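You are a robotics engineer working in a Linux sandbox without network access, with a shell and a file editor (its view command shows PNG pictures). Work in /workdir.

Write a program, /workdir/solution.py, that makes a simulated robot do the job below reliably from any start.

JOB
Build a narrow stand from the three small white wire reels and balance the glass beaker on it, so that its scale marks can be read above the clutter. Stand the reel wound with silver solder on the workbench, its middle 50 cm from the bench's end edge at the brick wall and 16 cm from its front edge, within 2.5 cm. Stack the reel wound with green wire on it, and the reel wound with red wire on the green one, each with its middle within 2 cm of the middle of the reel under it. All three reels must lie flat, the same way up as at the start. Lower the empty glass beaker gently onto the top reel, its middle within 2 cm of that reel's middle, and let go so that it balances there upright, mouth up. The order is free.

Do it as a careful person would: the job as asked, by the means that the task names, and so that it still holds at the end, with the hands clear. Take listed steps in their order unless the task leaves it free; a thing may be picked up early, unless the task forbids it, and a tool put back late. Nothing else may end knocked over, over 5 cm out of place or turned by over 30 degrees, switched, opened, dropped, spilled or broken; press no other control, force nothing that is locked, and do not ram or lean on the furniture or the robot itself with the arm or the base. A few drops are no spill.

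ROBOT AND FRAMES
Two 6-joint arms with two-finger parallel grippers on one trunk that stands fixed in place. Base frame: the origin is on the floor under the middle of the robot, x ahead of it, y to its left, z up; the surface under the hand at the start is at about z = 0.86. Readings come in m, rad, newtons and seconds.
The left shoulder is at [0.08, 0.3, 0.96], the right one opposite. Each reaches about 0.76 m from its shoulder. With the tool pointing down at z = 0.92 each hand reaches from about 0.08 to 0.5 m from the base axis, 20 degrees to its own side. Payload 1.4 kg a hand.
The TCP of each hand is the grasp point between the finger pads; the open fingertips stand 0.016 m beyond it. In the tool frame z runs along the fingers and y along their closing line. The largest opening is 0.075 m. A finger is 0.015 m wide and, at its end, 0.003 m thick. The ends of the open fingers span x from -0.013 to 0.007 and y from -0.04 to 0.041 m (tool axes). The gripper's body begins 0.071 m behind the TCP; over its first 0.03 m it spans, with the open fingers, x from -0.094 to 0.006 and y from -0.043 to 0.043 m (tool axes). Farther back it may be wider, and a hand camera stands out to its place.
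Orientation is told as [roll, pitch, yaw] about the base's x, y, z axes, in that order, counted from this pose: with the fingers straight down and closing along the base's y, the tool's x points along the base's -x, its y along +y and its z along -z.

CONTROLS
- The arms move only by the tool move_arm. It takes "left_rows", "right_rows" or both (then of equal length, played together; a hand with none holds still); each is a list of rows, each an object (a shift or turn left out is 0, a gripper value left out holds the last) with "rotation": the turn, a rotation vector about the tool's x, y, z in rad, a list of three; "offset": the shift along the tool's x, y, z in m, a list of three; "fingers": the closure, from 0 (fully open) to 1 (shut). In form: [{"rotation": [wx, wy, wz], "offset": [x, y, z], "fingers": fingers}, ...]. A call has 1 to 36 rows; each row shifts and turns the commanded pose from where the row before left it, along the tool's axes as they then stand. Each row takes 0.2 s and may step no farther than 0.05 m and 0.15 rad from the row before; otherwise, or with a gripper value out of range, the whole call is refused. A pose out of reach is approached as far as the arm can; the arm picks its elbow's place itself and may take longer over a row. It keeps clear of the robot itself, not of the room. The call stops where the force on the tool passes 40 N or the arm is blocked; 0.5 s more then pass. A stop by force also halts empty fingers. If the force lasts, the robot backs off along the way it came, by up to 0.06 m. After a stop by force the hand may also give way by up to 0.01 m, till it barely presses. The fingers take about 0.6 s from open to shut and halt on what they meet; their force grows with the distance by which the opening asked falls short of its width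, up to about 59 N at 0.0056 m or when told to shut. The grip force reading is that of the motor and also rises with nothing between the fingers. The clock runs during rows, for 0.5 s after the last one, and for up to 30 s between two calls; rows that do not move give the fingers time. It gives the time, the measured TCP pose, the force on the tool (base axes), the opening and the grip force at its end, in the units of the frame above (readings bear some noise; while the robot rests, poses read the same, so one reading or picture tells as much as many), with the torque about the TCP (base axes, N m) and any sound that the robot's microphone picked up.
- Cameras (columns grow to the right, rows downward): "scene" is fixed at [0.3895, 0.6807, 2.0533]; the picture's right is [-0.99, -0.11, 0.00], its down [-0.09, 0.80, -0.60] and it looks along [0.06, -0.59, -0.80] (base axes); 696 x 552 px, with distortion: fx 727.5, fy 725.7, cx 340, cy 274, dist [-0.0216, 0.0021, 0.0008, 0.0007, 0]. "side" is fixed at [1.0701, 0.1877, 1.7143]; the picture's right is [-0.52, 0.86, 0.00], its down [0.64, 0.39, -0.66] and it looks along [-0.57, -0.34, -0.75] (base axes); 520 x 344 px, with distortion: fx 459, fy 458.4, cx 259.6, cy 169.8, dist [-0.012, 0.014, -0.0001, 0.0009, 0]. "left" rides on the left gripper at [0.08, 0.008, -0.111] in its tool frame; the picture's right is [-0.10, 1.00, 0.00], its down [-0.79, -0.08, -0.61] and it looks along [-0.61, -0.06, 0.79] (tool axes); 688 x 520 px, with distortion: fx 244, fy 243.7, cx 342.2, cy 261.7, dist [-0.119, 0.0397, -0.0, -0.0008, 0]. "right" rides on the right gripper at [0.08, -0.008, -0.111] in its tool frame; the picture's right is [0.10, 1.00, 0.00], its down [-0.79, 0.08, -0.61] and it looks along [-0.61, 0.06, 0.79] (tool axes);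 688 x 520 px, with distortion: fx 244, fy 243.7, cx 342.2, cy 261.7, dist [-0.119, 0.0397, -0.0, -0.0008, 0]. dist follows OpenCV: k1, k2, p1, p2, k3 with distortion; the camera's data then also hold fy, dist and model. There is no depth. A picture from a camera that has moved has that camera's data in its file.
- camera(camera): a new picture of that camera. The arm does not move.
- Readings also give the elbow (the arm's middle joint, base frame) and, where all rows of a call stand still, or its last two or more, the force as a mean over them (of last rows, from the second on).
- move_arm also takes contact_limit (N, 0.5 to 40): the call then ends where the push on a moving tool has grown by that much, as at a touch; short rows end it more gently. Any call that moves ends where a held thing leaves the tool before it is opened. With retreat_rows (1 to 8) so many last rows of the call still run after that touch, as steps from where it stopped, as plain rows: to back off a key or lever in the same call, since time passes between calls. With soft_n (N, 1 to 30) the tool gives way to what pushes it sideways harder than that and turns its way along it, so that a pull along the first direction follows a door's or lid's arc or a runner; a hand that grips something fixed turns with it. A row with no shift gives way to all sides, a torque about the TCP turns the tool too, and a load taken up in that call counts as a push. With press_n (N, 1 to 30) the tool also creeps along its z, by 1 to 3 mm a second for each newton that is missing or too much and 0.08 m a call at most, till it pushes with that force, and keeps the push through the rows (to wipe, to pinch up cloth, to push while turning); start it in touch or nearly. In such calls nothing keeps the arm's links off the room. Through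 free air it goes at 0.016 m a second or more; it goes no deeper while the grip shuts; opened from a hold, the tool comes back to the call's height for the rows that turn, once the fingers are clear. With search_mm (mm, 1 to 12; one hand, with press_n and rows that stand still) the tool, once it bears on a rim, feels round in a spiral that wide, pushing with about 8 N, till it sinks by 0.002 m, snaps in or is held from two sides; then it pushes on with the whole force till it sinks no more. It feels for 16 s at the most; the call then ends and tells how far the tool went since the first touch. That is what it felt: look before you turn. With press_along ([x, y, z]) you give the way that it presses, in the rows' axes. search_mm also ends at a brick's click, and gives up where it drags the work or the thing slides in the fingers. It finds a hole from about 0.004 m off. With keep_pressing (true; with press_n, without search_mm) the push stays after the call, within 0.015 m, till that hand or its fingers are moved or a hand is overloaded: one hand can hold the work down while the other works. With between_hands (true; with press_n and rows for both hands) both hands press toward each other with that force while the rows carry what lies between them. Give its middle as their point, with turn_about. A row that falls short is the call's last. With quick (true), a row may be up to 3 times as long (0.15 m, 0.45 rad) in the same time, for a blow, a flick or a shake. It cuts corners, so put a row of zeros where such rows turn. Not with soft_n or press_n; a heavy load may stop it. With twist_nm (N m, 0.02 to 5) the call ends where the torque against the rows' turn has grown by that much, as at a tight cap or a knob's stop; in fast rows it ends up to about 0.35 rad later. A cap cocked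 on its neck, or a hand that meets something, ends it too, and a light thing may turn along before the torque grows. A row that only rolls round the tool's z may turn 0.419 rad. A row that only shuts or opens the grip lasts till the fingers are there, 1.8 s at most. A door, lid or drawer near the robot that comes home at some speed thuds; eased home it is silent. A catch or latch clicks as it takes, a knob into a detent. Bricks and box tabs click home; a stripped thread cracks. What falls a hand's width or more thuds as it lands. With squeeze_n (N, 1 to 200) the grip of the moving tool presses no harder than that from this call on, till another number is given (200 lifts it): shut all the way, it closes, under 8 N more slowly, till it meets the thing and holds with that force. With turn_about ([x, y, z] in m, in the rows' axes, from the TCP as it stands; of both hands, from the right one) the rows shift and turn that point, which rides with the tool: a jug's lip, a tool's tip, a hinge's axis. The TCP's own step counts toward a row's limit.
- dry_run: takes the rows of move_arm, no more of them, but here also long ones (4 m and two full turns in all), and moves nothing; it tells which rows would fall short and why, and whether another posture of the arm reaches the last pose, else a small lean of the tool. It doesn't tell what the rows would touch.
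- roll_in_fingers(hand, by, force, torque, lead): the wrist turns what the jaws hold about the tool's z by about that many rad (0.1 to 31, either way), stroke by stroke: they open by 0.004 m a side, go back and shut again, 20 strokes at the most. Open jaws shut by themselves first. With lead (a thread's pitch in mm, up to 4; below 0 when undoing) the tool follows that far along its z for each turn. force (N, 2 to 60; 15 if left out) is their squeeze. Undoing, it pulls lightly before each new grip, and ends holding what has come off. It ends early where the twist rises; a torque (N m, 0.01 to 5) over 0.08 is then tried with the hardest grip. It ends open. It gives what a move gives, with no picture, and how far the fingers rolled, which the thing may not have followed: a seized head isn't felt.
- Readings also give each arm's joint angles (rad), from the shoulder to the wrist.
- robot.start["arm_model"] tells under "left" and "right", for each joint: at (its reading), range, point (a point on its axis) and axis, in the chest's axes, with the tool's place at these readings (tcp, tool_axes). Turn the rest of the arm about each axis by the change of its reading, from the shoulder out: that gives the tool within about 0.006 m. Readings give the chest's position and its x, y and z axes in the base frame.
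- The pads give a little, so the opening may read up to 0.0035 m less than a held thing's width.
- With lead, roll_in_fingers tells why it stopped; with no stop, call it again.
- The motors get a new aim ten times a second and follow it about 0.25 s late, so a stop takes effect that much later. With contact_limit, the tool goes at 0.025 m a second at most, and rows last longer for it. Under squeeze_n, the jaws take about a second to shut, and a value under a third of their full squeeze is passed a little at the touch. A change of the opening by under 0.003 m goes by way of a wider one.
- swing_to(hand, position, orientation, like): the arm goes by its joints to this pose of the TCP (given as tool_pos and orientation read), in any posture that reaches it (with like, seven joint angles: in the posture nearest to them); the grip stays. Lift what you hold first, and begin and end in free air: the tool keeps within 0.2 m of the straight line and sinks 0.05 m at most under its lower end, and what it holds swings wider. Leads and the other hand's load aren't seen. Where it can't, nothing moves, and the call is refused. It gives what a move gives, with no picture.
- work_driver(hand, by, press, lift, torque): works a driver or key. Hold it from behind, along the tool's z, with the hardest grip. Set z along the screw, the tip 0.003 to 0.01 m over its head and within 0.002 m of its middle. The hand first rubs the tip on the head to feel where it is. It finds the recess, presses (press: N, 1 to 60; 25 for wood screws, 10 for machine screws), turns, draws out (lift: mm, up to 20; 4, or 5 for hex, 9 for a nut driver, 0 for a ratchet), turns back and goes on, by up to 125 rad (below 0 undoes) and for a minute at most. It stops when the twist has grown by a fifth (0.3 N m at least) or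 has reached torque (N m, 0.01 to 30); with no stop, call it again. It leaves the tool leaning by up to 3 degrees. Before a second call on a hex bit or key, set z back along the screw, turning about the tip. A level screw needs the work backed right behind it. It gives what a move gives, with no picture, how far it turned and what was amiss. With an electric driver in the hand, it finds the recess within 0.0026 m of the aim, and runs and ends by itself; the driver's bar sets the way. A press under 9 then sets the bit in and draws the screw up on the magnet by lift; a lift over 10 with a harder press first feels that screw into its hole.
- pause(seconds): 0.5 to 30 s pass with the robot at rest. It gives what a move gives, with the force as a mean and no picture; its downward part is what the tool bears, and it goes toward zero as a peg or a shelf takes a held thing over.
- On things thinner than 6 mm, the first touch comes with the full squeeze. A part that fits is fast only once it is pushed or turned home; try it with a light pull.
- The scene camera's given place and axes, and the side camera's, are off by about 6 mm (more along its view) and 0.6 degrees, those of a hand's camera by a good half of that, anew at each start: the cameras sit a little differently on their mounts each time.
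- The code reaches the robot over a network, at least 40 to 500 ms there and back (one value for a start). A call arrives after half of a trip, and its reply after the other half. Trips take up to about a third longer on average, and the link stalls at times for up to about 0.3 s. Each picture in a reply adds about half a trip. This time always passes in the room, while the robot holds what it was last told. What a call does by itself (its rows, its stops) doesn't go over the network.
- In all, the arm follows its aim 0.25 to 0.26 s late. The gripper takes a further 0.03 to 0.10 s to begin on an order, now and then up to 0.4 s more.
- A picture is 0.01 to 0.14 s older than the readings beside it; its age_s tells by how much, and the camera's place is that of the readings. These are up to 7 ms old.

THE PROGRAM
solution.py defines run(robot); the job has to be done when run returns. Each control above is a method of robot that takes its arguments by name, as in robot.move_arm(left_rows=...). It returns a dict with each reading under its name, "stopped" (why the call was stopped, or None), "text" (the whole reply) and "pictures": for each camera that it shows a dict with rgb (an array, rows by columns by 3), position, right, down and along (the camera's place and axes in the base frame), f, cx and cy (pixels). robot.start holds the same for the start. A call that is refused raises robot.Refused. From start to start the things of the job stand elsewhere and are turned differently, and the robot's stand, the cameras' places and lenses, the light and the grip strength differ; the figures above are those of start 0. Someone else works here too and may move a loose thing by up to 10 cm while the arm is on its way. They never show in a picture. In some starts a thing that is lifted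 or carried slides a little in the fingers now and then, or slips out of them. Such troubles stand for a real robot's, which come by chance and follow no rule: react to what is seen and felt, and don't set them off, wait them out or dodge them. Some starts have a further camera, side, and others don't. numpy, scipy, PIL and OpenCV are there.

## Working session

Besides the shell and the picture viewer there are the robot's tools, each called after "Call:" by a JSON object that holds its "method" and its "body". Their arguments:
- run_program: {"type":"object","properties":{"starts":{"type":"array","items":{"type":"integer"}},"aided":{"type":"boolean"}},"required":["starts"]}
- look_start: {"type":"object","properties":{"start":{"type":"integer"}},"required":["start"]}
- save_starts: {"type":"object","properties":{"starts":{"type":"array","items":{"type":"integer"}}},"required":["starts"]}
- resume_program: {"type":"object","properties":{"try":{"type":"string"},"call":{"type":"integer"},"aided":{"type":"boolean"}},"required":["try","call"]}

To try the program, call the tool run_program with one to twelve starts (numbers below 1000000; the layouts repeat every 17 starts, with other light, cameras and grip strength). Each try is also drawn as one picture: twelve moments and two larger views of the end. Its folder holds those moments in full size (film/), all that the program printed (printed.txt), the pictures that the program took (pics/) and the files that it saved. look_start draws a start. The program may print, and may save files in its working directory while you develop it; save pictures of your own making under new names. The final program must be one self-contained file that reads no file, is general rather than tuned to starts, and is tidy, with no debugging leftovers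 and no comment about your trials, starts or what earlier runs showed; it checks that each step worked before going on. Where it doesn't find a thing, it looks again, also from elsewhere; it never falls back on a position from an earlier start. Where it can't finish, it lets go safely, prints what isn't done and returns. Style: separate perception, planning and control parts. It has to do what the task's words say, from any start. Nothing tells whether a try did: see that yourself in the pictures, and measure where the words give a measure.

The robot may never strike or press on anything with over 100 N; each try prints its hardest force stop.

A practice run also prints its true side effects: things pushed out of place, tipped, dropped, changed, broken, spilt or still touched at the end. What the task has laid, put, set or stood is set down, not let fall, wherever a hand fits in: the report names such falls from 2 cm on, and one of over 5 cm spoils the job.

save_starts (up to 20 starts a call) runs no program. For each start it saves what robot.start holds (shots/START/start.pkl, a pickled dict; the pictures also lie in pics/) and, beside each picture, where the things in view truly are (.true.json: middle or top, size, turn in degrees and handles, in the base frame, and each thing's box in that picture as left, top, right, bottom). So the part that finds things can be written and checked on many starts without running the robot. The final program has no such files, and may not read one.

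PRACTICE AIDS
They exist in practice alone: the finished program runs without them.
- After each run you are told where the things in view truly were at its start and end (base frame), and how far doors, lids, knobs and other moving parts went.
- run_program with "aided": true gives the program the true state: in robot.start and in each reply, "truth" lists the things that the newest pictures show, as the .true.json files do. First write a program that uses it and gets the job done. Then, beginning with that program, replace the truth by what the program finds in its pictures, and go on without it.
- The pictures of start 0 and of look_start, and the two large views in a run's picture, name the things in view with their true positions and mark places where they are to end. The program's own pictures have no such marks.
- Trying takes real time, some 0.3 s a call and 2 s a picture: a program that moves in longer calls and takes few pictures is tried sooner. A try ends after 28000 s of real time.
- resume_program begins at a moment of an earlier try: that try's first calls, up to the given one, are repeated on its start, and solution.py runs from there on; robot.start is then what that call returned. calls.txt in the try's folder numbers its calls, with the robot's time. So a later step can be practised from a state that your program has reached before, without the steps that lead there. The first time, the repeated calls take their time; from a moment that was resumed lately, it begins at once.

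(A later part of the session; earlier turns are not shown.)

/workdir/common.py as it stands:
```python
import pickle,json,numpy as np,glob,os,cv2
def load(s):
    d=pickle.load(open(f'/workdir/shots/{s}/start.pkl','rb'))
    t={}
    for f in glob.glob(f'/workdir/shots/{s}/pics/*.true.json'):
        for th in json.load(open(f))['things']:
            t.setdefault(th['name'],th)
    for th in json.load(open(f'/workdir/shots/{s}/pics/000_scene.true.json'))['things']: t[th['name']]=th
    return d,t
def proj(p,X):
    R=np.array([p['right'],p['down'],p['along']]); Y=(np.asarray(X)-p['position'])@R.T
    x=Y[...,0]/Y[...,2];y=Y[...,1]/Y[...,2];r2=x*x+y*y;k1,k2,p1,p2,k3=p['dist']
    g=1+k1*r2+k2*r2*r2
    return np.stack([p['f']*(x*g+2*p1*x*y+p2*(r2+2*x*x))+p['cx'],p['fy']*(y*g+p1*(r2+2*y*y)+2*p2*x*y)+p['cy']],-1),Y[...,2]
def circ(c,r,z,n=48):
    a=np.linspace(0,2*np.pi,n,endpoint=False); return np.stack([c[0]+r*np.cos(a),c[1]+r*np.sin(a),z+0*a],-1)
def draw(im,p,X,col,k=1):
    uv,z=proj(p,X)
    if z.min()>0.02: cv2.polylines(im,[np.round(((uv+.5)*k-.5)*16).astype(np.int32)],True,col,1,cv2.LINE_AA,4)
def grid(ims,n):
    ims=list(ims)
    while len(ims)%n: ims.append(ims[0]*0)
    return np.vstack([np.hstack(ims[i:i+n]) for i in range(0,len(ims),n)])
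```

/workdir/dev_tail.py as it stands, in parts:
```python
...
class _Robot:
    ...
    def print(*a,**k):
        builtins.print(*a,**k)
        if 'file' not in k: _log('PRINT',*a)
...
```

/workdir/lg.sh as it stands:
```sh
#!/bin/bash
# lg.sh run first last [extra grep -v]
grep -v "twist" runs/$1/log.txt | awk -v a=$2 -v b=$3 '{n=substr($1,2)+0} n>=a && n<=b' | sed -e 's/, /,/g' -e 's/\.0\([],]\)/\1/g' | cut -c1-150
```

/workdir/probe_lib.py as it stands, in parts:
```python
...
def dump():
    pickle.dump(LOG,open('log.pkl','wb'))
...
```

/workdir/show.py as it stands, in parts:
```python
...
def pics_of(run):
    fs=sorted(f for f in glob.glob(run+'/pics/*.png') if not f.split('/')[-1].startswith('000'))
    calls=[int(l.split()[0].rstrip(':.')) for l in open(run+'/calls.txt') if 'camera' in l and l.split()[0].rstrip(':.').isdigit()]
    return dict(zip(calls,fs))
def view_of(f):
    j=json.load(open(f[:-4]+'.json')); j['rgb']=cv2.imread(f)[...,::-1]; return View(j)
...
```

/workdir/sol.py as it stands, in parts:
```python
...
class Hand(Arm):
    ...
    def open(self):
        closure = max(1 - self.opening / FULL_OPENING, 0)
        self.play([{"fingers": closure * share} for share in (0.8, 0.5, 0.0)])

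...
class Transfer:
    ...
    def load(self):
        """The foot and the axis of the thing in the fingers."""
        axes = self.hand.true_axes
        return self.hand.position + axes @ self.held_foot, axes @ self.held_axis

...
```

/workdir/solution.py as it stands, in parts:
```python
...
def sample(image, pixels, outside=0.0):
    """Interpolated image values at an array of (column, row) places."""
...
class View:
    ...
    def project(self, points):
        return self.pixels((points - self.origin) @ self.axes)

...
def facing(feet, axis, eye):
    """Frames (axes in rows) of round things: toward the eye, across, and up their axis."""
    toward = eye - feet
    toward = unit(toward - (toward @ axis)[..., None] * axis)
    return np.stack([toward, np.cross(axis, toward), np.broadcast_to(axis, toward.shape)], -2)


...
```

```bash
cd /workdir; grep -E "PLAN|MAP|GOAL|PRINT|nospot|lens" runs/010_start6/log.txt | sed -e 's/, /,/g' | cut -c1-220; grep -E "PLAN|MAP|GOAL|PRINT|nospot|lens" runs/010_start12/log.txt | sed -e 's/, /,/g'| cut -c1-220; cat t_find.py
```

```text
[8 10]    lens [0.3,2.0,-1.5]
[12 16]    lens None
[14 18]    lens None
[16 20]    lens [-4.2,-1.4,7.9]
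[28 47]    nospot side green reel
[28 47]    nospot side green reel
[28 47] MAP 0 [('bea',[3.7,-6.3]),('red',[4.1,-3.7]),('gre',[5.3,-3.1]),('sol',[3.3,-2.5])] off [[1.0,-10.5,7.0],[7.4,5.1,11.9]] miss []
[28 47] GOAL [604.8,-50.1,860.0] [[604.3,-49.9],[605.4,-50.4]] true [ 0.6  -0.05]
[28 47] PLAN solder reel right 46.0 [-15.0,0.0] [641.3,-203.5,860.0] [604.8,-50.1,860.0] 0.40
[38 68] PRINT Looking again: the solder reel is no longer where it was.
[44 77]    nospot side green reel
[44 77] MAP 0 [('bea',[3.7,-6.3]),('red',[4.2,-3.8]),('gre',[5.3,-3.1]),('sol',[4.1,-2.1])] off [[1.0,-10.5,7.0],[-18.2,-1.5,25.4]] miss []
[44 77] PLAN solder reel right 46.0 [-15.0,0.0] [658.1,-149.1,860.0] [604.8,-50.1,860.0] 0.33
[94 134]    nospot side green reel
[94 134] MAP 1 [('bea',[3.7,-6.3]),('red',[4.1,-3.8]),('gre',[5.4,-3.2]),('sol',[5.0,-3.0])] off [[1.0,-10.5,7.0],[1.2,9.8,15.8]] miss [4.0]
[94 134] PLAN green reel right 46.0 [-15.0,0.0] [553.4,-220.2,860.0] [606.0,-54.0,888.0] 1.05
[139 188] MAP 2 [('bea',[3.7,-6.3]),('red',[4.2,-3.8]),('gre',[4.5,-3.0]),('sol',[3.5,-3.6])] off [[1.0,-10.5,7.0],[-0.2,6.6,13.4]] miss [4.5,1.1]
[139 188] PLAN red reel left 40.0 [0.0,0.0] [552.2,108.2,860.0] [532.2,8.2,860.0] 0.26
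[190 250] MAP 2 [('bea',[3.7,-6.3]),('red',[4.1,-3.8]),('gre',[4.4,-3.0]),('sol',[3.5,-3.7])] off [[0.1,-1.0,6.6],[-0.2,6.6,13.4]] miss [4.5,1.1]
[190 250] PLAN red reel right 46.0 [-15.0,0.0] [534.1,11.2,860.0] [603.4,-55.0,916.0] 1.17
[247 321] PRINT Looking again: the green reel is not where it was put.
[253 329]    nospot scene green reel
[253 329]    nospot side green reel
[255 333]    nospot side green reel
[257 338] MAP 1 [('bea',[3.7,-6.3]),('red',[5.0,-3.2]),('gre',[4.3,-3.7]),('sol',[3.7,-3.6])] off [[0.1,-1.0,6.6],[-1.2,20.4,9.3]] miss [4.4]
[257 338] PLAN green reel right 46.0 [15.0,15.0] [529.3,-71.7,860.0] [604.7,-54.6,888.0] 1.30
[312 400]    nospot side green reel
[312 400] MAP 2 [('bea',[3.7,-6.3]),('red',[5.0,-3.2]),('gre',[4.0,-3.2]),('sol',[-0.8,-5.6])] off [[0.1,-1.0,6.6],[-1.0,18.3,14.0]] miss [7.9,0.5]
[312 400] PLAN red reel right 46.0 [-15.0,-15.0] [536.0,13.8,860.0] [600.0,-56.2,916.0] 1.25
[354 455] MAP 3 [('bea',[3.6,-6.3]),('red',[4.4,-3.4]),('gre',[0.4,-4.9]),('sol',[-3.1,-6.8])] off [[0.1,-1.0,6.6],[-0.9,16.5,15.6]] miss [10.3,1.5,0.5]
[354 455] PLAN beaker left 68.0 [0.0,0.0] [601.6,249.7,860.0] [596.4,-58.4,944.0] 0.95
[413 531] PRINT Stopped: the beaker is not seen on the stack. Not in place: beaker.
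[8 12]    lens None
[10 14]    lens [1.2,2.6,-4.6]
[13 19]    lens [-3.1,1.5,3.7]
[37 67] MAP 0 [('bea',[7.3,-4.8]),('red',[7.3,-1.8]),('gre',[6.3,-1.3]),('sol',[5.8,-1.5])] off [[4.3,3.0,-12.4],[6.7,-2.9,-6.1]] miss []
[37 67] GOAL [508.2,-100.6,860.0] [[505.8,-99.8],[510.6,-101.4]] true [ 0.5 -0.1]
[37 67] PLAN solder reel right 33.0 [0.0,0.0] [565.8,-241.5,860.0] [508.2,-100.6,860.0] 0.28
[80 128] MAP 1 [('bea',[7.4,-4.8]),('red',[7.3,-1.7]),('gre',[6.3,-1.2]),('sol',[6.2,-1.4])] off [[4.3,3.0,-12.4],[0.0,5.1,-6.4]] miss [5.1]
[80 128] PLAN green reel right 40.0 [0.0,0.0] [476.3,-269.2,860.0] [512.2,-97.4,888.0] 1.04
[139 202] MAP 2 [('bea',[7.3,-4.8]),('red',[7.3,-1.7]),('gre',[6.8,-1.1]),('sol',[5.2,-1.0])] off [[4.3,3.0,-12.4],[0.8,3.2,-6.9]] miss [4.7,1.4]
[139 202] PLAN red reel right 46.0 [15.0,0.0] [479.3,57.3,860.0] [509.8,-97.1,916.0] 1.14
[184 265] MAP 3 [('bea',[7.3,-4.8]),('red',[6.1,-1.4]),('gre',[-3.9,-1.7]),('sol',[-9.7,-2.1])] off [[4.3,3.0,-12.4],[-2.7,7.6,-4.6]] miss [12.2,2.9,10.3]
[184 265] PLAN red reel left 46.0 [0.0,0.0] [509.1,-100.4,916.0] [499.1,-97.7,916.0] 1.25
[234 333] MAP 3 [('bea',[7.3,-4.8]),('red',[6.5,-1.4]),('gre',[5.6,-0.6]),('sol',[4.8,-0.7])] off [[0.6,4.6,-8.8],[-2.7,7.6,-4.6]] miss [4.7,2.2,3.2]
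[234 333] PLAN beaker right 52.0 [0.0,0.0] [468.3,160.2,860.0] [508.5,-93.4,944.0] 0.84
[294 421] MAP 4 [('bea',[6.2,-3.6]),('red',[6.9,-1.6]),('gre',[6.2,-0.9]),('sol',[4.8,-0.7])] off [[0.6,4.6,-8.8],[-4.2,4.1,-3.3]] miss [4.7,1.6,3.3,2.5]
[294 421] PRINT Done: the three reels are stacked and the beaker stands on them.
from common import *
import sol,time,sys
N={sol.SOLDER:'solder reel',sol.GREEN:'green wire reel',sol.RED:'red wire reel',sol.BEAKER:'lab beaker'}
def one(a):
    s,c=a
    d,t=load(s); g=np.array(t['workbench right end']['top'])+[-.03,.17,0]
    if c not in d['pictures']: print(s,'no',c); return
    v=sol.View(d['pictures'][c]); f,e=sol.find_edges(v)
    if e is None: print(s,c,'no edge'); return
    b=sol.bench_from(f,e); off=b.goal-g
    feet=sol.on_bench(sol.mesh(np.arange(.3,.85,.003),np.arange(-.55,.45,.003)).reshape(-1,2)); feet=feet[b.margin(feet[:,:2])>0]
    out=[]
    for th,n in N.items():
        r=sol.find_thing(v,th,feet,sol.UP,(1e-4,1e-3))
        tr=np.array(t[n]['centre'])
        ok=[x for x in r if sol.apart(x[1].foot-off,tr)<.03]; bad=[x for x in r if sol.apart(x[1].foot-off,tr)>=.03]
        so=ok[0][0] if ok else 0; sb=bad[0][0] if bad else 0
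        if so<sb*1.5 or so<.15: print(s,c,n,'true %.2f false %.2f'%(so,sb),bad and (bad[0][1].foot-b.goal+[.55,-.1,0])[:2].round(2),flush=True)
        out.append(list((ok[0][1].foot-off-tr)[:2]*1000)+[so,ok[0][1].match] if ok else [np.nan]*4)
    return out
if __name__=='__main__':
  from multiprocessing import Pool
  np.set_printoptions(suppress=True,precision=2)
  for c in sys.argv[1:]:
    t0=time.time()
    with Pool(2) as p: R=np.array([x for x in p.map(one,[(s,c) for s in sorted(int(x) for x in os.listdir('shots'))]) if x])
    print(c,time.time()-t0,len(R)); print(np.hstack([np.nanmean(R,0),np.nanstd(R,0)[:,:2],np.nanmax(abs(R),0)[:,:2],np.nanmin(R,0)[:,2:]]))
```

```bash
cd /workdir; export OMP_NUM_THREADS=1 OPENBLAS_NUM_THREADS=1; ./lg.sh 010_start6 190 257 | grep -v " mv " | cut -c1-110| head -50; ./lg.sh 010_start12 165 184 | cut -c1-110; ls runs/010_start12/pics/*true* | head -3
```

```text
[190 250] MAP 2 [('bea',[3.7,-6.3]),('red',[4.1,-3.8]),('gre',[4.4,-3]),('sol',[3.5,-3.7])] off [[0.1,-1,6.6],
[190 250] PLAN red reel right 46.0 [-15,0] [534.1,11.2,860] [603.4,-55,916] 1.17
[190 250] >inspect_stack
[192 255]    fit sol m0.72 d [27.4,17.3,-33.7] ax [0.1,3.4] err [30.6,20.2,-20.3] z 0.0 tilt 0 
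[192 255]    fit gre m0.60 d [3.2,0.2,0] ax [0,0] err [36.3,33.4,-16.6] z 28.0 tilt 0 wide
[194 258]    fit red m0.83 d [2.1,1.4,-0.9] ax [0.3,-3.4] err [3,25.1,12.5] z 0.0 tilt 0 
[194 258]    fit red m0.49 d [-4.6,6.3,-3] ax [4.9,0.9] err [-21.7,9.1,34.4] z 0.0 tilt 0 
[194 258]    fit red m0.30 d [-6.7,-14,11.2] ax [-0.6,0.7] err [-20.8,15.7,36.6] z 0.0 tilt 0 
[194 258] >close_in
[196 261]    fit red m0.89 d [0,-3,2.8] ax [0,-0.5] err [3.8,12.6,13.4] z 0.0 tilt 0 
[199 264]    fit red m0.94 d [0.1,0.4,1.9] ax [0,-0.2] err [3.9,12.1,15.2] z 0.0 tilt 0 
[202 267]    fit red m0.90 d [-0.4,0.5,0.2] ax [-0.1,0.1] err [3.6,12.4,15.4] z 0.0 tilt 0 
[202 267] >take
[204 269]    fit red m0.90 d [0,-0.4,-0] ax [0,0.1] err [3.6,13,15.4] z 0.0 tilt 0 
[204 269] >convey
[207 272]    fit red m0.85 d [0,-0,0] ax [0.3,0.4] err [2.4,14.1,16.3] z 20.0 tilt 0 
[210 275]    fit red m0.87 d [0,-0,0] ax [0.3,0.3] err [2.2,14.5,17] z 73.0 tilt 0 
[213 278]    fit red m0.88 d [0,-0,0] ax [0.3,0.2] err [5.4,10.5,16.6] z 56.0 tilt 1 
[217 283]    fit red m0.38 d [-0,0,0] ax [-3.9,-0.3] err [8.2,10.4,16.1] z 45.0 tilt 14 
[217 283]    fit red m0.48 d [2.5,1.4,0.5] ax [-3.9,-0.3] err [10.7,11.8,16.5] z 45.0 tilt 14 wide
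[217 283] >line_up
[218 283]    fit gre m0.33 d [-2.7,-1.3,7.8] ax [0.6,-3.1] err [34.6,34.2,-8.8] z 28.0 tilt 0 
[218 283]    fit gre m0.49 d [-15.6,-17.3,-4.8] ax [-2,-2.7] err [21.7,18.1,-21.4] z 28.0 tilt 0 wide
[218 283] >put_back
[230 302] >touch_down
[243 316] >withdraw
[247 321] PRINT Looking again: the green reel is not where it was put.
[247 321] >inspect_stack
[250 324]    fit sol m0.75 d [0.5,-6.6,-1.6] ax [1,0.4] err [3.4,5.9,13.9] z 0.0 tilt 0 
[250 324]    fit gre m0.31 d [-9.3,-4.2,0] ax [0,0] err [72.9,19.9,43.5] z 0.0 tilt 0 wide
[250 324] >review
[250 324] >overview
[253 329]    nospot scene green reel
[253 329]    nospot side green reel
[253 329] >search green reel
[255 333]    fit gre m0.81 d [-4.8,-3.8,5.8] ax [-1.4,0.3] err [10.8,11.7,9.2] z 0.0 tilt 0 
[255 333]    fit gre m0.43 d [11.6,-0.8,-8.2] ax [0.6,-4.5] err [-11.7,5.7,31.2] z 0.0 tilt 0 
[255 333]    fit gre m0.41 d [3.3,5.9,-1.9] ax [0.1,5.7] err [-5.1,-2.5,25.5] z 0.0 tilt 0 
[255 333]    nospot side green reel
[255 333] >search red reel
[257 338]    fit red m0.83 d [-1.5,-3.6,1.8] ax [-0.4,0.8] err [5.1,14.9,9.1] z 0.0 tilt 0 
[257 338]    fit red m0.50 d [11,14.2,-11.3] ax [0,3.4] err [-3.4,5.6,20.1] z 0.0 tilt 0 
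[257 338]    fit red m0.74 d [-3.4,-1.9,2.9] ax [1.5,-0.3] err [75.1,-55.5,10.2] z 0.0 tilt 0 
[257 338] MAP 1 [('bea',[3.7,-6.3]),('red',[5,-3.2]),('gre',[4.3,-3.7]),('sol',[3.7,-3.6])] off [[0.1,-1,6.6],
[257 338] PLAN green reel right 46.0 [15,15] [529.3,-71.7,860] [604.7,-54.6,888] 1.30
[257 338] >inspect_stack
[165 239]   mv r 1 [508.3,-97.4,947.1] lead [3.3,-0.7,1.3] [0.4,-0.9,0.1] F [1.2,1.1,1.3] w 50.8
[166 240]   mv r 1 [508.3,-98,942] lead [4.1,-0,-0.3] [0.2,-0.6,0.2] F [-2.6,-0.1,0.1] w 50.8
[167 240]    fit gre m0.87 d [-0.2,0.2,-0.4] ax [-0.1,0.2] err [8.2,0.3,-6.3] z 28.0 tilt 0 
[167 240]    fit red m0.86 d [0,0,-0] ax [0.3,-1.3] err [9.3,1.7,-5.2] z 69.0 tilt 1 
[167 240] >touch_down
[168 242]   mv r 1 [509.1,-97.9,941.4] lead [3.3,-0.1,-2.2] [0.2,-0.6,0.2] F [-0.7,-0.1,1] w 50.8
[169 244]   mv r 1 [509.7,-97.7,939] lead [2.5,-0.4,-2.3] [0,-0.6,0.3] F [0,-0.4,1.6] w 50.8
[170 245]   mv r 1 [509,-98,936.3] lead [2.3,-0.3,-2.1] [-0.1,-0.5,0.3] F [1.1,0.9,1.6] w 50.8
[171 246]   mv r 1 [507.9,-98.7,933.4] lead [3.2,0.5,-1.7] [-0.2,-0.7,0.4] F [-0.2,1.1,1.6] w 50.8
[172 247]   mv r 1 [509.1,-98.3,931.3] lead [2.9,0.9,-2.1] [-0,-0.6,0.1] F [-1.3,-0.1,0] w 50.8
[173 248]   mv r 1 [509.7,-97.9,929.3] lead [2.1,0.9,-2.6] [0.1,-0.4,-0.1] F [0.5,0.9,1] w 50.8
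[174 250]   mv r 1 [509.4,-97.5,928.3] lead [1.5,0.4,-4.1] [0.1,-0.1,-0] F [0.3,-0.2,2.1] w 50.8
[175 251]   mv r 1 [510.4,-96.7,928.4] lead [-0.1,-0.8,-6.7] [0,0.5,0] F [1,1,2] w 50.8
[176 252]   mv r 1 [510.6,-97.1,928.5] lead [-0.3,-0.4,-0.7] [-0,0.5,0] F [-2.4,-1.5,-1.1] w 50.8
[176 252] >withdraw
[177 255]   mv r 3 [508.9,-97.3,927.8] lead [1.4,-0.2,0] [-0,-0.1,0] F [-2,-0.5,-0.2] w 74.5
[178 256]   mv r 2 [504.2,-100.1,954.7] lead [1.6,0.6,8.1] [0.3,-0.8,-0] F [-0.3,0.6,-2.6] w 74.5
[179 258]   mv r 4 [483,-110,1013.1] lead [0.1,0.9,7.8] [-0,-0.8,0.2] F [-0.3,-0.5,-1] w 74.5
[179 258] >inspect_stack
[180 260]   mv r 3 [431.5,-123.9,1031.4] lead [-0.5,0.5,1.8] [-0,-0.6,-0.3] F [2.5,0.4,1.1] w 74.5
[181 260]    fit sol m0.27 d [10.5,1.3,-8.4] ax [-1.2,1.4] err [12.9,7.9,-13] z 0.0 tilt 0 
[181 260]    fit sol m0.80 d [38.2,-1.9,-36.4] ax [0.6,4.7] err [40.6,4.7,-41] z 0.0 tilt 0 wide
[181 260]    fit gre m0.61 d [2.9,0.4,0] ax [0,-0] err [48.6,22.3,-36.5] z 28.0 tilt 0 wide
[181 260]    fit red m0.49 d [10,-2.7,0] ax [0,0] err [58.6,22.6,-36.5] z 56.0 tilt 0 wide
[181 260] >review
[181 260] >overview
[182 265]   mv r 7 [301.7,-298.7,1053.9] lead [-2.5,-0.9,-2.2] [0.2,0.4,0.5] F [0.8,1.1,2.5] w 74.5
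[184 265] MAP 3 [('bea',[7.3,-4.8]),('red',[6.1,-1.4]),('gre',[-3.9,-1.7]),('sol',[-9.7,-2.1])] off [[4.3,3,-1
[184 265] PLAN red reel left 46.0 [0,0] [509.1,-100.4,916] [499.1,-97.7,916] 1.25
[184 265] >inspect_stackls: cannot access 'runs/010_start12/pics/*true*': No such file or directory
```

```bash
cd /workdir; export OMP_NUM_THREADS=1 OPENBLAS_NUM_THREADS=1; python show.py runs/010_start6 "[192,218]" crop; cp pics/show.png pics/a.png; python show.py runs/010_start12 "[181,167]" crop; python -c "
import cv2,numpy as np
cv2.imwrite('pics/show.png',np.hstack([cv2.imread('pics/a.png'),cv2.imread('pics/show.png')]))"
```

```text
(no output)
```

View /workdir/pics/show.png

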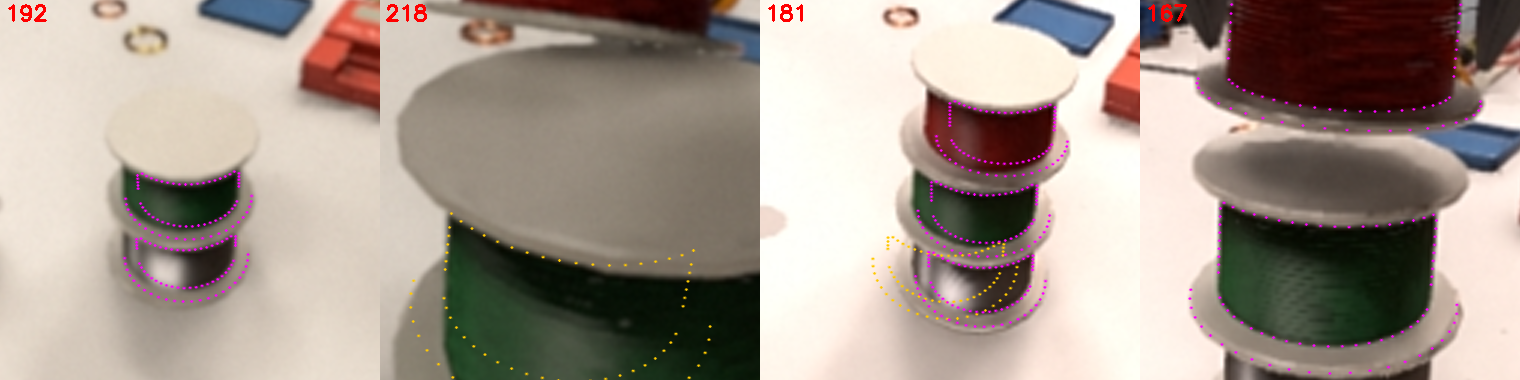

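```bash
cd /workdir; export OMP_NUM_THREADS=1 OPENBLAS_NUM_THREADS=1; cp -r src src_v010; cat > mkset.py <<'E'
from show import *
S=[]
for run in sorted(glob.glob('runs/0*')):
    if not os.path.exists(run+'/fits.pkl'): continue
    P=pics_of(run); fits=pickle.load(open(run+'/fits.pkl','rb'))
    fits=[f for f in fits if len(f)>12 and f[12] is not None]
    good=[f for f in fits if f[11]>(.84 if f[4]!='beaker' else .6) and not f[8] and np.linalg.norm(f[9]-f[12][0])<.035]
    seen={}
    for f in fits:
        if '010_start16' in run and f[0]>165: continue
        if '010_start3' in run and f[0]>58: continue
        k=(f[0],f[4])
        if k in seen and seen[k]['m']>f[11]: continue
        g=[x for x in good if x[1]==f[1]]
        if not g: continue
        g=sorted(g,key=lambda x:np.linalg.norm(x[2]-f[2])+abs(x[0]-f[0])*.001)[:5]
        e=np.median([x[9]-x[12][0] for x in g],0)
        held=f[7][0]<.02 or k in seen and seen[k]['held']
        seen[k]=dict(run=run,n=f[0],file=P[f[0]],origin=f[2],axes=f[3],name=f[4],true=f[12][0],tilt=f[12][1],e=e,covered=f[8],held=held,m=f[11],foot=f[9],axis=f[10],prior=f[5],pax=f[6])
    S+=seen.values()
pickle.dump(S,open('set.pkl','wb'))
import collections
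print(collections.Counter((s['name'],s['held'],s['covered']) for s in S))
# how steady is the z error of each hand?
for run in sorted({s['run'] for s in S}):
    for side in ('left','right'):
        E=np.array([s['foot']-s['true'] for s in S if s['run']==run and side in s['file'] and s['m']>(.8 if s['name']!='beaker' else .6) and np.linalg.norm(s['foot']-s['true'])<.04])*1000
        if len(E)>3: print(run[5:],side,len(E),'min',E.min(0).round(),'max',E.max(0).round())
E
python mkset.py
```

```text
Counter({('beaker', False, False): 100, ('red reel', True, False): 90, ('beaker', True, False): 88, ('red reel', False, False): 85, ('solder reel', False, False): 83, ('green reel', True, False): 81, ('green reel', False, False): 67, ('solder reel', False, True): 46, ('solder reel', True, False): 45, ('green reel', False, True): 35, ('red reel', False, True): 31, ('beaker', False, True): 2})
008_start7 right 55 min [-1. -6.  4.] max [10. 13. 11.]
009_start1 left 31 min [-1. -4. -1.] max [9. 4. 6.]
009_start1 right 40 min [ 4. -5. -1.] max [14.  7.  6.]
009_start10 left 19 min [ 4. -4. -4.] max [8. 2. 0.]
009_start10 right 55 min [ 1. -4. -4.] max [12.  7.  5.]
009_start15 left 25 min [  3.  -6. -10.] max [11.  2. -2.]
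009_start15 right 44 min [0. 0. 1.] max [11. 12. 13.]
009_start4 right 59 min [-2. -5.  0.] max [ 8.  9. 18.]
009_start6 right 31 min [ 1.  1. 11.] max [13. 20. 19.]
010_start12 left 19 min [ -6.   1. -20.] max [12. 10. -7.]
010_start12 right 53 min [ 2. -9. -8.] max [14.  6. -1.]
010_start16 left 6 min [  1.   0. -22.] max [ 8.  9. -9.]
010_start16 right 30 min [ 2. -7. -5.] max [13.  4.  3.]
010_start6 left 20 min [ -6. -15.   4.] max [ 8.  1. 17.]
010_start6 right 56 min [-12.   1. -13.] max [13. 25. 31.]
```

```bash
cd /workdir; grep -n -A8 "    else:" runs/009_start1/solution.py | grep -A7 "pieces = \[arc(thing.radius + 0.001"; export OMP_NUM_THREADS=1 OPENBLAS_NUM_THREADS=1; cat > t_unwrap.py <<'E'
from show import *
S=[s for s in pickle.load(open('set.pkl','rb')) if s['name']=='beaker' and np.linalg.norm(s['foot']-s['true']-s['e'])<.008]
ims=[]
def rect(s):
    v=view_of(s['file']); v.origin,v.axes=s['origin'],s['axes']; F=facing(s['foot'],s['axis'],v.origin); eye=F@(v.origin-s['foot'])
    z,y=np.meshgrid(np.arange(.112,-.03,-.0004),np.arange(-.044,.044,.0004),indexing='ij')
    p=v.project(s['foot']+np.stack([0*z+.034**2/eye[0],y,z],-1)@F)
    im=np.clip(sample(v.colour,p)*200,0,255).astype(np.uint8)[...,::-1].copy()
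    cv2.putText(im,'%d %d'%(eye[0]*1000,eye[2]*1000),(2,12),0,.45,(0,0,255),1); return im,eye
A=[s for s in S if s['true'][2]<.862]; B=[s for s in S if s['true'][2]>.87]
A=[r[0] for r in map(rect,A) if r[1][2]<.13]
rs=np.random.RandomState(1)
ims=[A[i] for i in rs.choice(len(A),7,False)]+[rect(B[i])[0] for i in rs.choice(len(B),7,False)]
cv2.imwrite('pics/show.png',grid(ims,7))
E
python t_unwrap.py
```

```text
372-        pieces = [arc(thing.radius + 0.001, 0.094, 0, 354, 60, DARK_LINE, 0.3 + 0.7 * steep),
373-                  sides(thing.radius, 0.006, 0.045, 18, DARK_INSIDE, 1.0),
374-                  sides(thing.radius, 0.048, 0.085, 12, DARK_INSIDE, 0.5),
375-                  arc(thing.radius - 0.0015, 0.003, -70, 70, 20, DARK_LINE, 0.7),
376-                  arc(thing.radius - 0.0054, 0.0025, 70, 290, 28, DARK_INSIDE, 0.7)]
377-    points, ways, kinds, weights = zip(*pieces)
378-    counts = [len(p) for p in points]
--
```

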